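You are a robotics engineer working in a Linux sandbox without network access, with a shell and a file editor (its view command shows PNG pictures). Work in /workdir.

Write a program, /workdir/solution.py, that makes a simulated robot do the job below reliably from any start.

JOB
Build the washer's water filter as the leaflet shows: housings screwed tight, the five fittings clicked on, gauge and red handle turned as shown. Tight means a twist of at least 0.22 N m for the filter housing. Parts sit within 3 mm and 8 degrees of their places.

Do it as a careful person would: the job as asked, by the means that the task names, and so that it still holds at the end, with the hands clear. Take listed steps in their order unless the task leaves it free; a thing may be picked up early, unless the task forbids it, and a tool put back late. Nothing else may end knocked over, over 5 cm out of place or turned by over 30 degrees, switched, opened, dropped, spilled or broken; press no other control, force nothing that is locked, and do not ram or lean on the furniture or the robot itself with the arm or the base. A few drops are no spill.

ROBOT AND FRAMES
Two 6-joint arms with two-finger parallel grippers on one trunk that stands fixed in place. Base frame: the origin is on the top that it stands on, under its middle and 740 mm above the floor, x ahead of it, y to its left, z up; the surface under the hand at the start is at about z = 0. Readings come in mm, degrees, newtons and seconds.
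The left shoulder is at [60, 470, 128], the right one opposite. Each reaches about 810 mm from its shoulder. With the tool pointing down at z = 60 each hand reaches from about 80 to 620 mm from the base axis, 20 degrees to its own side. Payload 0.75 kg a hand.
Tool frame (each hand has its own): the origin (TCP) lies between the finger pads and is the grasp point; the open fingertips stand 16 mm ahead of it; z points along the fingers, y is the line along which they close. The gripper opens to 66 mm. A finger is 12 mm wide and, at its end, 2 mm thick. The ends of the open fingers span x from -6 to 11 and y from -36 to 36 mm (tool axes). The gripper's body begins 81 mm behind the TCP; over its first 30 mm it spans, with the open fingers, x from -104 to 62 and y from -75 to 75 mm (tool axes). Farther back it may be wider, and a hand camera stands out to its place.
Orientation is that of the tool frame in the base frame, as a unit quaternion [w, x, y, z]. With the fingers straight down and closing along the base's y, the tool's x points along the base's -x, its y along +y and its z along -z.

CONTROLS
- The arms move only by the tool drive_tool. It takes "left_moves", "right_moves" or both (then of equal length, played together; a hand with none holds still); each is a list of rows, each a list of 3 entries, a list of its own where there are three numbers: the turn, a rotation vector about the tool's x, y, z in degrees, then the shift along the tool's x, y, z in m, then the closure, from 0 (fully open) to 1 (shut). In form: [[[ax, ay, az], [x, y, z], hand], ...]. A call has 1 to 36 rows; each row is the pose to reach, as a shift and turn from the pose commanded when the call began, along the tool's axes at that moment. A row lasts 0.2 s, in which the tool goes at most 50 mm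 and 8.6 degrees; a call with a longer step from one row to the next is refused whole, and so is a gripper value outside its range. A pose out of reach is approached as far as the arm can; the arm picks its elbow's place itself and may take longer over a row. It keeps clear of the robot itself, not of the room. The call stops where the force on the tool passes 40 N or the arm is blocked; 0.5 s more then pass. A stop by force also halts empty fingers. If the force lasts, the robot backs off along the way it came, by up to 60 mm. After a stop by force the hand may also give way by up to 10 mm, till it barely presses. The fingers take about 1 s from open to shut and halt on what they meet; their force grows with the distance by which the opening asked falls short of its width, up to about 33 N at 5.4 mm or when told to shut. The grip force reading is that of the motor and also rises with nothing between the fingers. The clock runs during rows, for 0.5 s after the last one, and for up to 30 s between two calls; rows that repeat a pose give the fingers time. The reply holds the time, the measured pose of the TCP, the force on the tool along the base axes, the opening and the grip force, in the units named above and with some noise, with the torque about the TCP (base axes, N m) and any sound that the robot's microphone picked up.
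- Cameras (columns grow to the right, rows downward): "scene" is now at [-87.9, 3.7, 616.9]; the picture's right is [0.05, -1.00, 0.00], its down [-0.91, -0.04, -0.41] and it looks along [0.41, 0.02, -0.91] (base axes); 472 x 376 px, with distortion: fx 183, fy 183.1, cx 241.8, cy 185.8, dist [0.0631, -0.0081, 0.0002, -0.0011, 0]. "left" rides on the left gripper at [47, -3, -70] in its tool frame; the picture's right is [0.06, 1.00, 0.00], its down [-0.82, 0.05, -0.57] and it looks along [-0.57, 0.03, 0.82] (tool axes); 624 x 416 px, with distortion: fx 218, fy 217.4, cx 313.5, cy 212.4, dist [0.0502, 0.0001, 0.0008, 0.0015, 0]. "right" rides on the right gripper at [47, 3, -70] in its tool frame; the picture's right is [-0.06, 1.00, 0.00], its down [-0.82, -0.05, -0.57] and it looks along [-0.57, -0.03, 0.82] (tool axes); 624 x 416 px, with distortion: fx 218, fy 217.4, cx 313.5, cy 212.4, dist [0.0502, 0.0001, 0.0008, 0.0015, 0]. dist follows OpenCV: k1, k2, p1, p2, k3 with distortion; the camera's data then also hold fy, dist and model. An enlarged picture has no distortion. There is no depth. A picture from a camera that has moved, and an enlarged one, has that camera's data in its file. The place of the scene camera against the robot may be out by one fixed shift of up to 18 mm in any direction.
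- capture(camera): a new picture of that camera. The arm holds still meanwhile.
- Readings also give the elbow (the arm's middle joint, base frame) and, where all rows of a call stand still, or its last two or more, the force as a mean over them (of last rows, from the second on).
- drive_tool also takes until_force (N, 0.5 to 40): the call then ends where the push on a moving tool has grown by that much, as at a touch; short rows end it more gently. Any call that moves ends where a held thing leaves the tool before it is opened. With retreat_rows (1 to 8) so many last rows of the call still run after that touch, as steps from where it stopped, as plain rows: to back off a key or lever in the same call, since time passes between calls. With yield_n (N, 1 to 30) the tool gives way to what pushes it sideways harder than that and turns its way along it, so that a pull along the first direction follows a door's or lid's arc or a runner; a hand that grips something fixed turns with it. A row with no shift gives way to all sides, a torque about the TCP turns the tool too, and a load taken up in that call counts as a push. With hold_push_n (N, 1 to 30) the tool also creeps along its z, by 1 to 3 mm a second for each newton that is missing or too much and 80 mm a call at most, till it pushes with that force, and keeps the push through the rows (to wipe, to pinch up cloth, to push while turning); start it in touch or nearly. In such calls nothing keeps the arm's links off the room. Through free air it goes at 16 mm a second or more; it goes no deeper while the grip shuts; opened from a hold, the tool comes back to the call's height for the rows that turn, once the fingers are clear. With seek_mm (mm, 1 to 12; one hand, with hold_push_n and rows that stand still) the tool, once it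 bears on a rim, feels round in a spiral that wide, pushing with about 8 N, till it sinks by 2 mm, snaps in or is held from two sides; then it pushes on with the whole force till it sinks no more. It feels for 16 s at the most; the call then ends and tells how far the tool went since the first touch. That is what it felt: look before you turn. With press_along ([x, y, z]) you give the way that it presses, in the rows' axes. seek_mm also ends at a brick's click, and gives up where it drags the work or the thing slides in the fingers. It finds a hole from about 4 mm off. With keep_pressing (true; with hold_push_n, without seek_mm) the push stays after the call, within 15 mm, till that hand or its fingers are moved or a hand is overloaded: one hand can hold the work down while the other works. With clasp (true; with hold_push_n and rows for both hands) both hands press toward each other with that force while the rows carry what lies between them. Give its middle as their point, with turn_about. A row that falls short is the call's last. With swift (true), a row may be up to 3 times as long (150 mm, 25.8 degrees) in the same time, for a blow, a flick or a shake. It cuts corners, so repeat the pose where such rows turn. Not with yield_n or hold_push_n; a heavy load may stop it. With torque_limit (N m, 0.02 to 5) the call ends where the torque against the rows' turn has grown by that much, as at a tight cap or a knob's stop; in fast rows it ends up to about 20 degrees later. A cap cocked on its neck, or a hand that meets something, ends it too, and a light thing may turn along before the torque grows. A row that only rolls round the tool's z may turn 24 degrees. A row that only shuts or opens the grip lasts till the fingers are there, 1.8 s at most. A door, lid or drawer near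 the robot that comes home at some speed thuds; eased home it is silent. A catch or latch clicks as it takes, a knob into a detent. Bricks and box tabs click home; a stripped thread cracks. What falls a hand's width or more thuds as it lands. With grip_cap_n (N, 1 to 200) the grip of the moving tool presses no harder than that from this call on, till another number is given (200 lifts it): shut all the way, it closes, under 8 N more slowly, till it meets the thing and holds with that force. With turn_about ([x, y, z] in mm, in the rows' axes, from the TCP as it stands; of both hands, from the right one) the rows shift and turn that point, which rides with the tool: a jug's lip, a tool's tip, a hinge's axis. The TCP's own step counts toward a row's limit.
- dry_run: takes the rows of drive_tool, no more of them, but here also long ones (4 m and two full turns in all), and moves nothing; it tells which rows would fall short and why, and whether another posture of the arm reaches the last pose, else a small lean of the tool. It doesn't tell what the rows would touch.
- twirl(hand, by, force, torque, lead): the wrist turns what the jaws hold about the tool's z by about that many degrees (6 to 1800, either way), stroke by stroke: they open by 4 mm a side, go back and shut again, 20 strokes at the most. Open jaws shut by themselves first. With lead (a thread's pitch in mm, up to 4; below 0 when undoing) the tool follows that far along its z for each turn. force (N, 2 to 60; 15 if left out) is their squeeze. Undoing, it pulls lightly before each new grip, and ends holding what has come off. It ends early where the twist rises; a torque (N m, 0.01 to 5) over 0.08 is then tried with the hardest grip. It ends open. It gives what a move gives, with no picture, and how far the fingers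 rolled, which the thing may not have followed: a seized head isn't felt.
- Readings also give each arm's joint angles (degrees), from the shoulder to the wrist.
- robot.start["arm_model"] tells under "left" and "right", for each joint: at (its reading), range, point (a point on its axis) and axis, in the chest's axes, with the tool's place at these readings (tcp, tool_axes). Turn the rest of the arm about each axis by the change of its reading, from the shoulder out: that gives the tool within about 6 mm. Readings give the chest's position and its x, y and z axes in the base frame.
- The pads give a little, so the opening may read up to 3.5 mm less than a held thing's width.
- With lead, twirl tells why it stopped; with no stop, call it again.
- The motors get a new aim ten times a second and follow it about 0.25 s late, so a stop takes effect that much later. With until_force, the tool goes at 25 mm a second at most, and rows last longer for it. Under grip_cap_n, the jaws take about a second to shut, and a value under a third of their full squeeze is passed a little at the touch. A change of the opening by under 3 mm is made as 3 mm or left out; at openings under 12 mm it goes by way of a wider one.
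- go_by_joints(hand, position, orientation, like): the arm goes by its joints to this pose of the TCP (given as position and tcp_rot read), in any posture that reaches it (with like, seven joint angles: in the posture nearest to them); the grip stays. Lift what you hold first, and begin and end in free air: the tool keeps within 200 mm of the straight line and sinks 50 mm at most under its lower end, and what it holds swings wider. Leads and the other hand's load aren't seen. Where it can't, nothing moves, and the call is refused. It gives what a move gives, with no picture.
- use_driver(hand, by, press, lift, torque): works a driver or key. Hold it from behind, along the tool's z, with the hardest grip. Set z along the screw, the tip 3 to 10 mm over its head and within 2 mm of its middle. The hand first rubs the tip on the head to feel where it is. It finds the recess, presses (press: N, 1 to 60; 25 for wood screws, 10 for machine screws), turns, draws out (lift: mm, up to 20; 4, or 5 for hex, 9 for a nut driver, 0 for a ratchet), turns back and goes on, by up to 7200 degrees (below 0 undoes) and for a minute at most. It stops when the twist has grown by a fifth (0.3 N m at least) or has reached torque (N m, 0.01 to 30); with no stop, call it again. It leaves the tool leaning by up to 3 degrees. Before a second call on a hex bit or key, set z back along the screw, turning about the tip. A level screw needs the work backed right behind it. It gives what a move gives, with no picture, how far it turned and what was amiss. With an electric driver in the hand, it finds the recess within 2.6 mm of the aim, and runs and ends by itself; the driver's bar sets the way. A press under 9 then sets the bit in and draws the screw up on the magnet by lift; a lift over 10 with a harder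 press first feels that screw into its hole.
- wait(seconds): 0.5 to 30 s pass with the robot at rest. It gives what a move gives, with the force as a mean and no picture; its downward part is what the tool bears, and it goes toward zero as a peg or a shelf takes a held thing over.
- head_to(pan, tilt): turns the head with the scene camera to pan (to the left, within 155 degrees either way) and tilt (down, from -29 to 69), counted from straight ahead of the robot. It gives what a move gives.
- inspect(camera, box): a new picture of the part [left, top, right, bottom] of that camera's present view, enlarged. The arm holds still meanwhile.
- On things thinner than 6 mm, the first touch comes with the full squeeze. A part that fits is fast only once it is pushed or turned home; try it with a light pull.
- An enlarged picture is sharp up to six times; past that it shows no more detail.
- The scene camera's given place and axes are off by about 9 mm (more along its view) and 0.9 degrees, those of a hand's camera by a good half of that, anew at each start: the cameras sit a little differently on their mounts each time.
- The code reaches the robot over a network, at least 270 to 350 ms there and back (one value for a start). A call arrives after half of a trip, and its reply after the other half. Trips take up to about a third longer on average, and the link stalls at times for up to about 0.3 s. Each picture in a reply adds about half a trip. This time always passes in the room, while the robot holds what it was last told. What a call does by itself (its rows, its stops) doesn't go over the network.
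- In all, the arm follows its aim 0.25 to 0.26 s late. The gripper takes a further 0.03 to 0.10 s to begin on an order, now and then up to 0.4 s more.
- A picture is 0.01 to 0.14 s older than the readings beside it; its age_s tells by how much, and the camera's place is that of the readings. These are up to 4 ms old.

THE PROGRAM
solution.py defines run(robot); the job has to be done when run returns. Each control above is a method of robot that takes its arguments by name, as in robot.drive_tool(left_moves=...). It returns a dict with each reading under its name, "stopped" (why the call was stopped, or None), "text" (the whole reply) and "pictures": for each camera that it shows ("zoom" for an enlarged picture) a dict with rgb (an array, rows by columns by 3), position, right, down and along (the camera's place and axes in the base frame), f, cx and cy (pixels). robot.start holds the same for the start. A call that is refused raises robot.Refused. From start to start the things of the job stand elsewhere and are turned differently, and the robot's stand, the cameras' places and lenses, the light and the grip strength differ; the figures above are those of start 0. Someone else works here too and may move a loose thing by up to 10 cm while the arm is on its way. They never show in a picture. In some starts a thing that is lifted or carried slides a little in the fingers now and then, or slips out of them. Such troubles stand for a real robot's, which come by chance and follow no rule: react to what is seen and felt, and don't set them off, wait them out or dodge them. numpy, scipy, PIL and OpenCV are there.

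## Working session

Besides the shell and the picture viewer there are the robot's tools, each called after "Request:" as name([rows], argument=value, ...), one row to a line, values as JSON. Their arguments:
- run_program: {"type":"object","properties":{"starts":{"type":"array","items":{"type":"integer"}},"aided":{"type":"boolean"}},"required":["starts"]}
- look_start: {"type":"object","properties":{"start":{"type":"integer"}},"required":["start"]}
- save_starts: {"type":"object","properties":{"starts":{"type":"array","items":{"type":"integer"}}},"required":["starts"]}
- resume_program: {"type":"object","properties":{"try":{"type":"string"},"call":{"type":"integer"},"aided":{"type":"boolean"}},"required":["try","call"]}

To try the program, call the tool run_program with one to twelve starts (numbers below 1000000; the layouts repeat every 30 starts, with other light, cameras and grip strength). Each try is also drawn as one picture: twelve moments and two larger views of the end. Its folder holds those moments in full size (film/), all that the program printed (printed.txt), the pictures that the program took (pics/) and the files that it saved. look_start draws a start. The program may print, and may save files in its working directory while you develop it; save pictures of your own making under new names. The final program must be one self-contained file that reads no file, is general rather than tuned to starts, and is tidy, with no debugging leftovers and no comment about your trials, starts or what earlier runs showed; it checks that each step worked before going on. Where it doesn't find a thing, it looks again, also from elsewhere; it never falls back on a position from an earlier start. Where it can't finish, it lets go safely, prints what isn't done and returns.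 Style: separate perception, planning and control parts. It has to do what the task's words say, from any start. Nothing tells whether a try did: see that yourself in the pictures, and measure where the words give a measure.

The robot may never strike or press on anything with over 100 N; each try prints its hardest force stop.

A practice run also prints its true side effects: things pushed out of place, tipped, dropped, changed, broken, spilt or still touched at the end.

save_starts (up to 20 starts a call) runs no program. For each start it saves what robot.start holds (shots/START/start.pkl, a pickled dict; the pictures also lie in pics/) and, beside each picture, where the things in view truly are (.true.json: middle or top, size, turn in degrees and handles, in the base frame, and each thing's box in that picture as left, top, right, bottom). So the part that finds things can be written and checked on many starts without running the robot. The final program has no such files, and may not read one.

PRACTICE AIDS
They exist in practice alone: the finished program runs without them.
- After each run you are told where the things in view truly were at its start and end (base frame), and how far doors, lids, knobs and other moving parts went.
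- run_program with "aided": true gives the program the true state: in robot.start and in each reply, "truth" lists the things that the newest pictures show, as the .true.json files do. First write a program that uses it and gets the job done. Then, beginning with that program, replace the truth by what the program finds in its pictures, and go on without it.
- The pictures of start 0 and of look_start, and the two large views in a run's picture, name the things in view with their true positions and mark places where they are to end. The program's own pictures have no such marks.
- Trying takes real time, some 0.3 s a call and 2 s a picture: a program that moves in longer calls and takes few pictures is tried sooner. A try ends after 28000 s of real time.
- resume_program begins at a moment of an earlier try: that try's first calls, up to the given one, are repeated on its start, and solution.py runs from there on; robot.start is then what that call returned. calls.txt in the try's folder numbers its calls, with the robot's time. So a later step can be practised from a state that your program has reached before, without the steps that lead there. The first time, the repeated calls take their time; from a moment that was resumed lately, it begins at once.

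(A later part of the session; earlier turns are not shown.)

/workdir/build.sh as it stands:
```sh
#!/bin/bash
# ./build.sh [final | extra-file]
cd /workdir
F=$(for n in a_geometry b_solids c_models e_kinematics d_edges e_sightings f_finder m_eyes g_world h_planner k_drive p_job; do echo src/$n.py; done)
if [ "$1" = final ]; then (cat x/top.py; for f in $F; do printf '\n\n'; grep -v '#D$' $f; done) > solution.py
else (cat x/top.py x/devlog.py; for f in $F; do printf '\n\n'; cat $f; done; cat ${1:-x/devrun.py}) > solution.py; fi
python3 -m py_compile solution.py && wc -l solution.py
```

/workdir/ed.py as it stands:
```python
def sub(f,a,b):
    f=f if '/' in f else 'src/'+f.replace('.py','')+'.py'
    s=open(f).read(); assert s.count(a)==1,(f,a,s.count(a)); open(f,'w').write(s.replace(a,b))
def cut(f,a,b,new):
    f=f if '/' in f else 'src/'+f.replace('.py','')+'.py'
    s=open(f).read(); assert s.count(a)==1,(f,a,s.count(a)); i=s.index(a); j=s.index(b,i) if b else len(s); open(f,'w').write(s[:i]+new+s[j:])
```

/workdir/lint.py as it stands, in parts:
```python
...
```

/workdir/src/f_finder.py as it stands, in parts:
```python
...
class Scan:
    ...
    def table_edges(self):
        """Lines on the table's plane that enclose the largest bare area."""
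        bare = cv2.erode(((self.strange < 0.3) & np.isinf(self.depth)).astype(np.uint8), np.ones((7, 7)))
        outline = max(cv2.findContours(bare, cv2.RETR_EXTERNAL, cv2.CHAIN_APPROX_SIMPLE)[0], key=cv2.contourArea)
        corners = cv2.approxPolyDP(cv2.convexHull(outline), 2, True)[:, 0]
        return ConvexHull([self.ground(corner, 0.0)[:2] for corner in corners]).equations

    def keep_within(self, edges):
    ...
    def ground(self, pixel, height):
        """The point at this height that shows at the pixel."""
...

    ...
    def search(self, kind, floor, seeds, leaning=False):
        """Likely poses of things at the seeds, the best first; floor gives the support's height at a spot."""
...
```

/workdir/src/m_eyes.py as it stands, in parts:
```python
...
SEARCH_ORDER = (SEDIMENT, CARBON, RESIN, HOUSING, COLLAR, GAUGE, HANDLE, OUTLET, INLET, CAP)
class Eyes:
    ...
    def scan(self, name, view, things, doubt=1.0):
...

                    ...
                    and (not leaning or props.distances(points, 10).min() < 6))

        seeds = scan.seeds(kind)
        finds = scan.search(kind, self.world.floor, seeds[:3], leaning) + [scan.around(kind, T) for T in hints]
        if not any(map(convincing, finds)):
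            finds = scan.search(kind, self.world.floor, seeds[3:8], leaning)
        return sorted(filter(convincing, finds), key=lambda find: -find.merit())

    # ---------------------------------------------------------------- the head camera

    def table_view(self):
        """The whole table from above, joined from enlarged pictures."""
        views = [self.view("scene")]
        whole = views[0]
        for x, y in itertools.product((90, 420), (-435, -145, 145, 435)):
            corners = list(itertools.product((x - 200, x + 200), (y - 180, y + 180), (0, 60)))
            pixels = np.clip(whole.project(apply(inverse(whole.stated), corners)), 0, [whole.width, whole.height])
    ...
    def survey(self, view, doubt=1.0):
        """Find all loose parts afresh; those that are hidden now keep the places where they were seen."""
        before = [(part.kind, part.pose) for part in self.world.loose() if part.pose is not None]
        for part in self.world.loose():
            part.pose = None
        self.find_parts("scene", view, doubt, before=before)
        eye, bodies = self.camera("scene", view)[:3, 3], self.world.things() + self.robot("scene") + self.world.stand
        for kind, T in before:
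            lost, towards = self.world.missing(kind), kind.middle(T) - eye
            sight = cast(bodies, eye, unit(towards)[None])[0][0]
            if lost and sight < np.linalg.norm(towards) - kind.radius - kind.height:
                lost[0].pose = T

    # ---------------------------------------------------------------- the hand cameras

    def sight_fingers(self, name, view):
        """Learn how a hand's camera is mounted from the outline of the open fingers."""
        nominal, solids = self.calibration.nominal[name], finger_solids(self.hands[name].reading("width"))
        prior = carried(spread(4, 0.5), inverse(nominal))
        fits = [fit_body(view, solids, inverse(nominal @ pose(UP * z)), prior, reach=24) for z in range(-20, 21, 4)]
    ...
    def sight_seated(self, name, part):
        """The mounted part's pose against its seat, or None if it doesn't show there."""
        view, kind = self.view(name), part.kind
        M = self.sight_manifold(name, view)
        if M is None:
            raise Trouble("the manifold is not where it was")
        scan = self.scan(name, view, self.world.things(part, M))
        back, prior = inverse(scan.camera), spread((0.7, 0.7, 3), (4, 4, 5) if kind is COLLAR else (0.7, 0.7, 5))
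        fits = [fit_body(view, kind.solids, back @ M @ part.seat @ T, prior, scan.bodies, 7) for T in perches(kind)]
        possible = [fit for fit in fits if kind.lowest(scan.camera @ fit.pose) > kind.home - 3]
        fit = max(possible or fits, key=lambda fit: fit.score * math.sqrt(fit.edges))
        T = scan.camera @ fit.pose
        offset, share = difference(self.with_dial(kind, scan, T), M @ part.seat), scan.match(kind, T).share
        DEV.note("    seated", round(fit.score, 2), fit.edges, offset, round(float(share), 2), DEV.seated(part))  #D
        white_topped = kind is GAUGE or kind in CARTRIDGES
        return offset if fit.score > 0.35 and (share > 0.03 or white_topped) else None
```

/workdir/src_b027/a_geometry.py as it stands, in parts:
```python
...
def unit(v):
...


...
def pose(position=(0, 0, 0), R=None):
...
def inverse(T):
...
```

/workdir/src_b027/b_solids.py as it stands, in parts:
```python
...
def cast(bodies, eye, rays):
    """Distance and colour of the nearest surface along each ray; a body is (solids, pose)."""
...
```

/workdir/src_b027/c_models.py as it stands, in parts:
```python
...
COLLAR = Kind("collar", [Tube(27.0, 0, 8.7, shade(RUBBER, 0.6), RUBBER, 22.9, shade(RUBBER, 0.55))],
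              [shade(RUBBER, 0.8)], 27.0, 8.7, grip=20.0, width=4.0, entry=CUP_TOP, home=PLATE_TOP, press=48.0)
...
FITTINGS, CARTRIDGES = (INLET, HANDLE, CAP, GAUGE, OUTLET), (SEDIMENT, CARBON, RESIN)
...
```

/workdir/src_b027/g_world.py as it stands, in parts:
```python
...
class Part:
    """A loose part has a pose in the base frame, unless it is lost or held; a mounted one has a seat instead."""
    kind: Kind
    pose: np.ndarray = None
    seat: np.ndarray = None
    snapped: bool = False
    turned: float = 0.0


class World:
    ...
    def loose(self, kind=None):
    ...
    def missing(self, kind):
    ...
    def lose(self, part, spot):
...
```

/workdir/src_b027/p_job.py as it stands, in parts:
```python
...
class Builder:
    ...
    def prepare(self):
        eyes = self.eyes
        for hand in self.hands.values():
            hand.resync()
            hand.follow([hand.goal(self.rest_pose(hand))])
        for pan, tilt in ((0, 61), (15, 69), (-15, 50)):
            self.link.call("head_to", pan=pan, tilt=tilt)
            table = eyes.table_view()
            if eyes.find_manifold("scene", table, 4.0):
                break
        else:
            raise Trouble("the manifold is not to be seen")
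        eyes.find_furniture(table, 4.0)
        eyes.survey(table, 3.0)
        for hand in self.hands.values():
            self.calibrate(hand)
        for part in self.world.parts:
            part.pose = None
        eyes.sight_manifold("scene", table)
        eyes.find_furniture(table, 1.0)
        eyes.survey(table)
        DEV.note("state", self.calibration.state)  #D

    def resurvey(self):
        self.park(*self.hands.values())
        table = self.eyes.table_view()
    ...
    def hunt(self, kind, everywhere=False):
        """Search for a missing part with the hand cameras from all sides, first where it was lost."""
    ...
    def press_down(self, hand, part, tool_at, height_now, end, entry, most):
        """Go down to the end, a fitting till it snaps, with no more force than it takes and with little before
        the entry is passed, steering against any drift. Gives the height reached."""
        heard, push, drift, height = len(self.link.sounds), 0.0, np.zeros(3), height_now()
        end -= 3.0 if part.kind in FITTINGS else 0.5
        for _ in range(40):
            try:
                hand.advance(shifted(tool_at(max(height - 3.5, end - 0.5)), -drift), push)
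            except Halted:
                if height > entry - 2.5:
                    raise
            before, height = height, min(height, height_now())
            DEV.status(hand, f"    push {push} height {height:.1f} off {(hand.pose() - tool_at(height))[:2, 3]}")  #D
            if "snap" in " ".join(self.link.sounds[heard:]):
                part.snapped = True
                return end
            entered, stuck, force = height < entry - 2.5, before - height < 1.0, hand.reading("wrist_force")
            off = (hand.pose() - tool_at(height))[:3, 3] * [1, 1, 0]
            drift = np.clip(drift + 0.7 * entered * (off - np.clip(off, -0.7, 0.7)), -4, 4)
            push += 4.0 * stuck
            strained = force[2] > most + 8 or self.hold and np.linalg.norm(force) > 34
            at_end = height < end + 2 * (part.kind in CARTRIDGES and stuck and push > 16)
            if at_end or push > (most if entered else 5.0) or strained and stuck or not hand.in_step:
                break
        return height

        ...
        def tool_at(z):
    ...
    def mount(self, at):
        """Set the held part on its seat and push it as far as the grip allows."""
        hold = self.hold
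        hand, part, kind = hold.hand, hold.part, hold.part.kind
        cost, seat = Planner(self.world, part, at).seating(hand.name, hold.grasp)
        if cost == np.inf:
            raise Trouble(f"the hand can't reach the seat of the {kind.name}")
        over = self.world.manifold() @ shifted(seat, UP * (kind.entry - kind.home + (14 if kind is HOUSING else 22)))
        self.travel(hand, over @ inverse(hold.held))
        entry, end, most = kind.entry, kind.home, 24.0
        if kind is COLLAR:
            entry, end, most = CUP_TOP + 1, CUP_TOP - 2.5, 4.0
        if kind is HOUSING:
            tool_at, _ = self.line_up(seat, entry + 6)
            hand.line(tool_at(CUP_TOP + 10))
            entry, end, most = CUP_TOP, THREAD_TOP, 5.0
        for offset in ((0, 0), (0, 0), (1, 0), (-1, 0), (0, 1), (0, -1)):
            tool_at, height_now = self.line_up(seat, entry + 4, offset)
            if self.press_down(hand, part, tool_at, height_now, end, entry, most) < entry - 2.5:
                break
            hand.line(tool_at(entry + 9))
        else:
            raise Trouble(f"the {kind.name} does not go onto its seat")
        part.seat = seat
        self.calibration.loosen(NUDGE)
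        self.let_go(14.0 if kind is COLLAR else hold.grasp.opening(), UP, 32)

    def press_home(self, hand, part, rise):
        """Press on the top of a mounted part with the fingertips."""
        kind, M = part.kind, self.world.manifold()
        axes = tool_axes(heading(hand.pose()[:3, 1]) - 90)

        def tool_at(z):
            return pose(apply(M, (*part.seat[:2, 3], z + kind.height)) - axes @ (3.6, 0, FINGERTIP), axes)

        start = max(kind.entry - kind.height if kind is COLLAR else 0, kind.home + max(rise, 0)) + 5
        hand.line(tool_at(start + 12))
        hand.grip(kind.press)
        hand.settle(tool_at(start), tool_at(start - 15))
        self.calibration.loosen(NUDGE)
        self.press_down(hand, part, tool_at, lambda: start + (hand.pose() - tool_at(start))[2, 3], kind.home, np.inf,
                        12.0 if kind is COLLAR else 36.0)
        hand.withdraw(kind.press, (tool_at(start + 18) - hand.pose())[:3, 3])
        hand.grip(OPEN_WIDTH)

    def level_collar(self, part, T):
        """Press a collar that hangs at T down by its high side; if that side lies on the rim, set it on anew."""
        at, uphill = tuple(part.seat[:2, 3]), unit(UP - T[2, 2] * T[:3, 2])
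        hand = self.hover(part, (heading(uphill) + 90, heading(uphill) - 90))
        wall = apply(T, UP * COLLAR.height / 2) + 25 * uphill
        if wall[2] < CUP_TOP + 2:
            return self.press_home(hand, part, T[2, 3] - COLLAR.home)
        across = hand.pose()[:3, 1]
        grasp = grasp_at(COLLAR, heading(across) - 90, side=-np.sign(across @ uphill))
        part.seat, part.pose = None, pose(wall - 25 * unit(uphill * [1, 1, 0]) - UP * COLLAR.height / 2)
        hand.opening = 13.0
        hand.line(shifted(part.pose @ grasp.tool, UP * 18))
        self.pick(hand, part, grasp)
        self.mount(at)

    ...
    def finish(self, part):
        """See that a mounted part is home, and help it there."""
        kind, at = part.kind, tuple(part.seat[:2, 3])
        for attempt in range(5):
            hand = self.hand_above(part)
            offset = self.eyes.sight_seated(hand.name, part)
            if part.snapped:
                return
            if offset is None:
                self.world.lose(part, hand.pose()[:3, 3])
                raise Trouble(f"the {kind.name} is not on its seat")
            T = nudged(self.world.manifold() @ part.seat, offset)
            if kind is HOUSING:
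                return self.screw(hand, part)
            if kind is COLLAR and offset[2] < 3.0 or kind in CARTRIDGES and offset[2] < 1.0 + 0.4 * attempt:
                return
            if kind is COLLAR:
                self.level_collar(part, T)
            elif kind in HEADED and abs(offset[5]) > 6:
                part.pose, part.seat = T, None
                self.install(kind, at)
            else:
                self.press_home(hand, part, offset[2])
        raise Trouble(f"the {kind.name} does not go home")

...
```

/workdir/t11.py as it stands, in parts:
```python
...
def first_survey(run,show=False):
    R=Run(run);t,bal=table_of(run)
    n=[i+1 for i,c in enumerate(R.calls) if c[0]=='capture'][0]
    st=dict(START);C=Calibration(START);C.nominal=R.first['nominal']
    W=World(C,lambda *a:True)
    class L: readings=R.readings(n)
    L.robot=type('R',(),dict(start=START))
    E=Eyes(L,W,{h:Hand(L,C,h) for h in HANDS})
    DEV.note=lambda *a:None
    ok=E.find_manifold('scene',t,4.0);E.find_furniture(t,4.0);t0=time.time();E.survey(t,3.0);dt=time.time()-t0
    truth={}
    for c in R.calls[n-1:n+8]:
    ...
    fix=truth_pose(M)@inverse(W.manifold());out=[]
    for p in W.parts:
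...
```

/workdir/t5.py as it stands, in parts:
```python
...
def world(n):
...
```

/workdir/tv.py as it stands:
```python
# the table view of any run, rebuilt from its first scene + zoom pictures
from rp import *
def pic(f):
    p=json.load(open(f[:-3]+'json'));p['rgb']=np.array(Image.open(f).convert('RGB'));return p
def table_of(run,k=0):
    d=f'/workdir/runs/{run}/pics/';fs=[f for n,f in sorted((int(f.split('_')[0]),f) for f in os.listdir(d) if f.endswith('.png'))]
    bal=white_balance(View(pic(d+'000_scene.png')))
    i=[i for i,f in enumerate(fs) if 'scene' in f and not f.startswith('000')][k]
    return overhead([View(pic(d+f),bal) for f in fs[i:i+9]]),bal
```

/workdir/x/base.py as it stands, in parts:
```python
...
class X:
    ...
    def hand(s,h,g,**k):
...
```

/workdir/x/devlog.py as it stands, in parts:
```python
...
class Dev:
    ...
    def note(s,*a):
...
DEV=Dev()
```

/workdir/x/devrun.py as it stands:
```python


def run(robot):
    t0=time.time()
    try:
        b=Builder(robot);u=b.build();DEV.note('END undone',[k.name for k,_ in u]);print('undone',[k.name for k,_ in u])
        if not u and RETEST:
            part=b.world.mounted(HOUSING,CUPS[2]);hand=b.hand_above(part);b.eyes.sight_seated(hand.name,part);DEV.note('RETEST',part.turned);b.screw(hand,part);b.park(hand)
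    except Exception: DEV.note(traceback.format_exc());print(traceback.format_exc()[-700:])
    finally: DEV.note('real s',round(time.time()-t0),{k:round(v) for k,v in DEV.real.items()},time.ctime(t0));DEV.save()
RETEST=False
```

```bash
cd /workdir; cat > t15.py <<'E'
import glob,re,numpy as np,collections
by=collections.defaultdict(list)
for f in sorted(glob.glob('runs/02[1347]_*/log.txt')):
    cur=None
    for l in open(f):
        if '==' in l: cur=l.split('==')[1];h=None
        if cur and 'cartridge' in cur:
            m=re.search(r'push (\S+) height (\S+).*F \[(.*?)\].* w (\S+)',l)
            if m: h=(float(m[2]),float(m[1]),float(m[4])>30,float(m[3].split(',')[2]))
            m=re.search(r'seated (\S+) (\d+) \[(.*?)\].*z \[(.*?), (.*?)\]',l)
            if m and h: by[h[2],min(4,round((float(m[4])+float(m[5]))/2-80.2))].append((h[0],h[1],float(m[3].split()[2]),h[3]))
for k in sorted(by): a=np.array(by[k]);print('gripped' if k[0] else 'pressed','true rise',k[1],len(a),'height',np.percentile(a[:,0],[0,10,50,90,100]).round(1),'push',np.percentile(a[:,1],[0,50,100]),'seen',np.percentile(a[:,2],[0,50,100]).round(1),'Fz',np.percentile(a[:,3],[0,50,100]))
E
python3 t15.py
```

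```text
pressed true rise 0 21 height [34.4 34.7 35.1 35.6 36. ] push [16. 28. 32.] seen [-2.3  0.4  1.6] Fz [10.9 24.8 30. ]
pressed true rise 1 4 height [35.9 36.  36.4 36.7 36.8] push [20. 30. 36.] seen [-0.6 -0.2  0.9] Fz [ 0.2  7.5 14.4]
pressed true rise 4 3 height [41.3 41.5 42.3 43.3 43.6] push [36. 36. 36.] seen [1.5 3.4 3.8] Fz [18.2 19.2 21.4]
gripped true rise 0 84 height [32.9 33.5 34.1 34.5 34.7] push [ 0. 12. 24.] seen [-0.9 -0.4  1.6] Fz [ 4.2  20.15 26.6 ]
gripped true rise 1 26 height [32.9 33.3 34.3 34.9 35.3] push [ 8. 16. 24.] seen [-1.1  0.2  1.2] Fz [14.3 21.3 30.5]
gripped true rise 2 5 height [35.5 35.7 36.2 36.4 36.4] push [16. 16. 24.] seen [1.1 1.6 2. ] Fz [19.  21.9 25.9]
gripped true rise 3 2 height [36.1 36.3 37.1 37.9 38.1] push [16. 20. 24.] seen [2.4 2.8 3.3] Fz [13.7 16.9 20.1]
gripped true rise 4 18 height [40.9 41.9 45.7 49.4 49.8] push [24. 24. 24.] seen [ 6.  11.4 15. ] Fz [10.9  16.05 21.7 ]
```

```bash
cd /workdir; python3 - <<'E'
from ed import *
sub('g_world','''    snapped: bool = False
''','''    snapped: bool = False
    felt: float = math.inf      # the height to which it was last pushed down
''')
sub('p_job','''            if self.press_down(hand, part, tool_at, height_now, end, entry, most) < entry - 2.5:
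''','''            part.felt = self.press_down(hand, part, tool_at, height_now, end, entry, most)
            if part.felt < entry - 2.5:
''')
sub('p_job','def press_home(self, hand, part, rise):','def press_home(self, hand, part, rise, most):')
sub('p_job','''        self.press_down(hand, part, tool_at, lambda: start + (hand.pose() - tool_at(start))[2, 3], kind.home, np.inf,
                        12.0 if kind is COLLAR else 36.0)
''','''        part.felt = self.press_down(hand, part, tool_at, lambda: start + (hand.pose() - tool_at(start))[2, 3],
                                    kind.home, np.inf, most)
''')
sub('p_job','return self.press_home(hand, part, T[2, 3] - COLLAR.home)','return self.press_home(hand, part, T[2, 3] - COLLAR.home, 12.0)')
sub('p_job','''            if kind is COLLAR and offset[2] < 3.0 or kind in CARTRIDGES and offset[2] < 1.0 + 0.4 * attempt:
                return
''','''            down = offset[2] < 1.0 + 0.4 * attempt and part.felt < kind.home + 2.0 + 0.4 * attempt
            if kind is COLLAR and offset[2] < 3.0 or kind in CARTRIDGES and down:
                return
''')
sub('p_job','self.press_home(hand, part, offset[2])','self.press_home(hand, part, offset[2], min(36.0 + 16 * attempt, 68.0))')
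sub('p_job','strained = force[2] > most + 8 or','strained = force[2] > min(most + 8, 36) or')
sub('m_eyes','(4, 4, 5) if kind is COLLAR else (0.7, 0.7, 5))','(tilt, tilt, 5))')
sub('m_eyes','''        back, prior = inverse(scan.camera), spread''','''        tilt = 4.0 if kind is COLLAR else 1.5 if kind in CARTRIDGES else 0.7
        back, prior = inverse(scan.camera), spread''')
E
for r in 027_start59 027_start64; do n=$(grep -E '!!.*force' runs/$r/log.txt | head -1 | awk '{print $1}'); echo $r $n; W=170 ./lg $r $((n-14)) $((n+1)) 'settle|manifold'; done; grep -lE '!!.*force' runs/0[12]*/log.txt | wc -l; grep -E -B1 '!!.*force' runs/02[0-7]*/log.txt | cut -c1-200 | head -40
```

```text
027_start59 3374
3360     turned 1010.0 lag 0.2 off [-0.03 -0.19 -1.2 ] F [1.3, -0.1, 13.6] Tz 0.05 w 52.7 33.1
3361     turned 1070.0 lag 0.0 off [ 0.17  0.21 -1.09] F [1.9, -2.4, 13.9] Tz 0.11 w 52.7 32.8
3362     turned 1072.0 lag 0.2 off [ 0.17  0.3  -1.18] F [3.8, -6.7, 19.3] Tz 0.16 w 52.7 32.7
3363     turned 1074.0 lag 0.3 off [ 0.27  0.3  -1.16] F [0.6, 5.1, 12.2] Tz 0.13 w 52.7 33.0
3364     turned 1076.0 lag 0.4 off [ 0.27  0.3  -1.15] F [1.0, 4.3, 12.4] Tz 0.12 w 52.7 33.4
3365     turned 1078.0 lag 0.1 off [ 0.27  0.3  -1.13] F [4.2, -7.0, 21.3] Tz 0.12 w 52.7 33.4
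3366     turned 1080.0 lag 0.4 off [ 0.27  0.31 -1.14] F [1.0, 3.9, 11.7] Tz 0.12 w 52.7 33.5
3367     turned 1082.0 lag 0.4 off [ 0.27  0.31 -1.23] F [1.6, 2.8, 13.5] Tz 0.1 w 52.7 33.2
3368     turned 1084.0 lag 0.6 off [ 0.27  0.31 -1.24] F [3.3, -4.0, 14.4] Tz 0.1 w 52.7 33.0
3369     turned 1086.0 lag 0.4 off [ 0.37  0.31 -1.24] F [4.6, -3.3, 14.0] Tz 0.17 w 52.7 33.2
3370     turned 1088.0 lag 0.7 off [ 0.37  0.31 -1.24] F [4.0, -3.4, 14.1] Tz 0.18 w 52.7 33.3
3371     turned 1090.0 lag 0.1 off [ 0.37  0.31 -1.24] F [1.6, 0.4, 12.1] Tz 0.07 w 52.7 33.2
3372     turned 1092.0 lag 0.4 off [ 0.37  0.31 -1.24] F [2.9, -1.1, 13.4] Tz 0.12 w 52.7 32.9
3373     turned 1094.0 lag 0.8 off [ 0.37  0.4  -1.33] F [3.1, -1.8, 15.6] Tz 0.13 w 52.7 32.0
3374    !! drive_tool stopped in row 1 (left hand): the force on the tool passed its limit at 65 N (the readings are from after the stop); the commanded pose is now the m
3374 TROUBLE stopped in row 1 (left hand): the force on the tool passed its limit at 65 N (the readings are from after the stop); the commanded pose is now the measured o
027_start64 1958
1947     turned 1010.0 lag -0.0 off [ 3.17 -0.08 -1.89] F [3.7, -11.5, 13.6] Tz 0.03 w 52.3 32.9
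1948     turned 1070.0 lag 0.5 off [ 2.54 -1.66 -1.82] F [4.7, -13.1, 13.2] Tz 0.1 w 52.3 33.4
1949     turned 1072.0 lag 0.2 off [ 2.44 -1.66 -1.8 ] F [3.1, -9.1, 9.2] Tz 0.08 w 52.3 32.8
1950     turned 1074.0 lag 0.0 off [ 2.44 -1.66 -1.79] F [1.3, -5.1, 5.0] Tz 0.05 w 52.3 32.3
1951     turned 1076.0 lag 0.4 off [ 2.34 -1.66 -1.78] F [2.3, -7.0, 6.3] Tz 0.09 w 52.3 32.4
1952     turned 1078.0 lag 0.3 off [ 2.33 -1.66 -1.86] F [4.5, -10.2, 9.0] Tz 0.09 w 52.3 33.1
1953     turned 1080.0 lag 0.3 off [ 2.24 -1.76 -1.85] F [4.1, -13.1, 12.8] Tz 0.1 w 52.3 32.7
1954     turned 1082.0 lag 0.4 off [ 2.13 -1.67 -1.94] F [4.6, -14.4, 16.6] Tz 0.09 w 52.3 33.0
1955     turned 1084.0 lag 0.5 off [ 2.04 -1.68 -1.93] F [1.7, -7.6, 9.5] Tz 0.09 w 52.3 32.7
1956     turned 1086.0 lag 0.7 off [ 1.64 -1.77 -1.94] F [3.1, -11.1, 15.2] Tz 0.23 w 52.3 32.6
1957     turned 1087.0 lag 1.2 off [ 1.64 -1.77 -1.95] F [0.4, -3.8, 6.6] Tz 0.31 w 52.3 32.3
1958    !! drive_tool stopped in row 1 (left hand): the force on the tool passed its limit at 40 N (the readings are from after the stop); the commanded pose is now the m
1958 TROUBLE stopped in row 1 (left hand): the force on the tool passed its limit at 40 N (the readings are from after the stop); the commanded pose is now the measured o
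8
runs/020_start6/log.txt- 977       settle [-0.68  1.23  0.43] [ 0.22  0.35 -0.28  0.04  0.04  0.16]
runs/020_start6/log.txt: 979    !! drive_tool stopped in row 1 (left hand): the force on the tool passed its limit at 40 N (the readings are from after the stop); the commanded pose is now the measure
--
runs/023_start35/log.txt- 555       settle [ 0.55  0.39 -0.47] [ 0.2  -0.11 -0.03 -0.15  0.33  0.32]
runs/023_start35/log.txt: 557    !! drive_tool stopped in row 1 (right hand): the force on the tool passed its limit at 66 N (the readings are from after the stop); the commanded pose is now the measu
--
runs/023_start42/log.txt-1098     push 36.0 height 37.0 off [-1.7  -0.02] F [0.3, 9.1, 26.9] Tz -0.03 w 22.7 0.6
runs/023_start42/log.txt:1099    !! drive_tool stopped in row 1 (right hand): the force on the tool passed its limit at 40 N (the readings are from after the stop); the commanded pose is now the measu
--
runs/024_start39/log.txt- 979     push 36.0 height 37.8 off [0.5  2.26] F [5.2, -15.6, 29.4] Tz 0.01 w 22.6 1.3
runs/024_start39/log.txt: 980    !! drive_tool stopped in row 2 (left hand): the force on the tool passed its limit at 40 N (the readings are from after the stop); the commanded pose is now the measur
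--
runs/027_start59/log.txt-3373     turned 1094.0 lag 0.8 off [ 0.37  0.4  -1.33] F [3.1, -1.8, 15.6] Tz 0.13 w 52.7 32.0
runs/027_start59/log.txt:3374    !! drive_tool stopped in row 1 (left hand): the force on the tool passed its limit at 65 N (the readings are from after the stop); the commanded pose is now the measur
--
runs/027_start64/log.txt-1957     turned 1087.0 lag 1.2 off [ 1.64 -1.77 -1.95] F [0.4, -3.8, 6.6] Tz 0.31 w 52.3 32.3
runs/027_start64/log.txt:1958    !! drive_tool stopped in row 1 (left hand): the force on the tool passed its limit at 40 N (the readings are from after the stop); the commanded pose is now the measur
```

```bash
cd /workdir; python3 - <<'E'
from ed import *
cut('m_eyes','''        for kind, T in before:
            lost, towards''','''    # ------------------------------------''' ,'''        for kind, T in before:
            lost, middle = self.world.missing(kind), kind.middle(T)
            found = [kind.middle(part.pose) for part in self.world.loose(kind) if part.pose is not None]
            if not lost or any(np.linalg.norm(other - middle) < kind.radius for other in found):
                continue
            sight = cast(bodies, eye, unit(middle - eye)[None])[0][0]
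            if sight < np.linalg.norm(middle - eye) - kind.radius - kind.height:
                lost[0].pose = T
            else:
                self.world.lose(lost[0], middle)

''')
sub('f_finder','''        """Lines on the table's plane that enclose the largest bare area."""''','''        """Lines on the table's plane that enclose the largest bare area; None if that is too small for the table."""''')
sub('f_finder','''        return ConvexHull([self.ground(corner, 0.0)[:2] for corner in corners]).equations
''','''        hull = ConvexHull([self.ground(corner, 0.0)[:2] for corner in corners])
        DEV.note("  table", round(hull.volume / 1e6, 2))  #D
        return hull.equations if hull.volume > 5e5 else None
''')
sub('p_job','''        DEV.note("state", self.calibration.state)  #D
''','''        DEV.note("state", self.calibration.state)  #D
        for kind in SEARCH_ORDER:
            self.hunt(kind, everywhere=True)
''')
sub('t11.py'.join(['./','']),'DEV.note=lambda *a:None','DEV.note=lambda *a:print(a[1],end=" ") if a[0]=="  table" else None')
E
python3 t11.py $(cd runs; ls -d 027_* 024_* 023_* | while read d; do [ -f $d/log.pkl ] && echo $d; done) 2>&1 | sed 's/leaflet None//'
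```

```text
1.02 023_start30 True [1.07 1.17 1.19]  [] 5.4
1.01 023_start31 True [1.07 1.13 1.15]  [] 6.3
1.05 023_start32 True [0.83 0.89 0.95]  [] 6.6
1.01 023_start33 True [0.88 0.94 0.98]  [] 5.7
1.04 023_start34 True [0.97 1.01 1.02]  [] 5.9
1.06 023_start35 True [0.95 0.98 1.04]  [] 6.3
1.06 023_start36 True [1.11 1.17 1.22]  [] 5.5
1.08 023_start37 True [1.14 1.13 1.12]  [] 5.1
1.04 023_start40 True [1.1  1.11 1.11]  [] 6.3
1.1 023_start41 True [1.08 1.14 1.16]  [] 5.6
1.03 023_start42 True [1.08 1.15 1.17]  [] 5.7
1.03 023_start48 True [1.22 1.2  1.17]  [] 6.0
1.06 024_start38 True [1.26 1.36 1.39]  [] 5.7
1.04 024_start39 True [1.04 1.12 1.16]  [] 5.6
1.11 024_start43 True [0.94 0.93 0.89]  [] 4.6
1.04 024_start44 True [1.15 1.19 1.13]  [] 5.3
1.09 024_start45 True [1.22 1.24 1.25]  ['valve handle 28', 'bleed cap 16', 'pressure gauge 22', 'outlet coupling 16', 'collar 18', 'sediment cartridge 26', 'resin cartridge 20', 'housing 23', 'housing 15'] 5.3
1.05 024_start46 True [1.12 1.07 1.01]  [] 5.2
1.02 024_start47 True [1.04 1.05 1.  ]  [] 6.3
1.06 024_start49 True [0.94 0.97 0.94]  [] 5.5
1.02 024_start60 True [1.03 1.11 1.15]  [] 5.3
1.02 024_start61 True [1.17 1.23 1.25]  [] 6.5
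1.02 024_start62 True [1.04 1.12 1.13]  [] 6.4
1.03 024_start63 True [0.96 1.01 0.96]  [] 5.8
0.97 027_start25 True [1.26 1.27 1.22]  [] 6.1
1.04 027_start50 True [1.01 1.03 1.04]  [] 6.5
1.05 027_start51 True [1.01 1.01 0.98]  [] 6.3
0.99 027_start52 True [0.47 0.5  0.5 ]  ['outlet coupling NONE'] 8.3
1.06 027_start53 True [1.15 1.17 1.2 ]  [] 6.3
1.1 027_start54 True [1.18 1.18 1.18]  [] 6.3
0.99 027_start55 True [1.18 1.19 1.23]  [] 5.3
1.06 027_start56 True [1.09 1.1  1.07]  ['housing 14'] 5.5
1.08 027_start57 True [1.22 1.29 1.37]  [] 6.0
1.04 027_start58 True [1.12 1.14 1.2 ]  [] 5.6
0.96 027_start59 True [0.9  0.99 0.99]  [] 6.1
1.05 027_start64 True [1.08 1.1  1.13]  [] 5.6
```

```bash
cd /workdir; python3 lint.py | grep -v unused; ./build.sh
```

```text
long lines [62, 2364]
2406 solution.py
```

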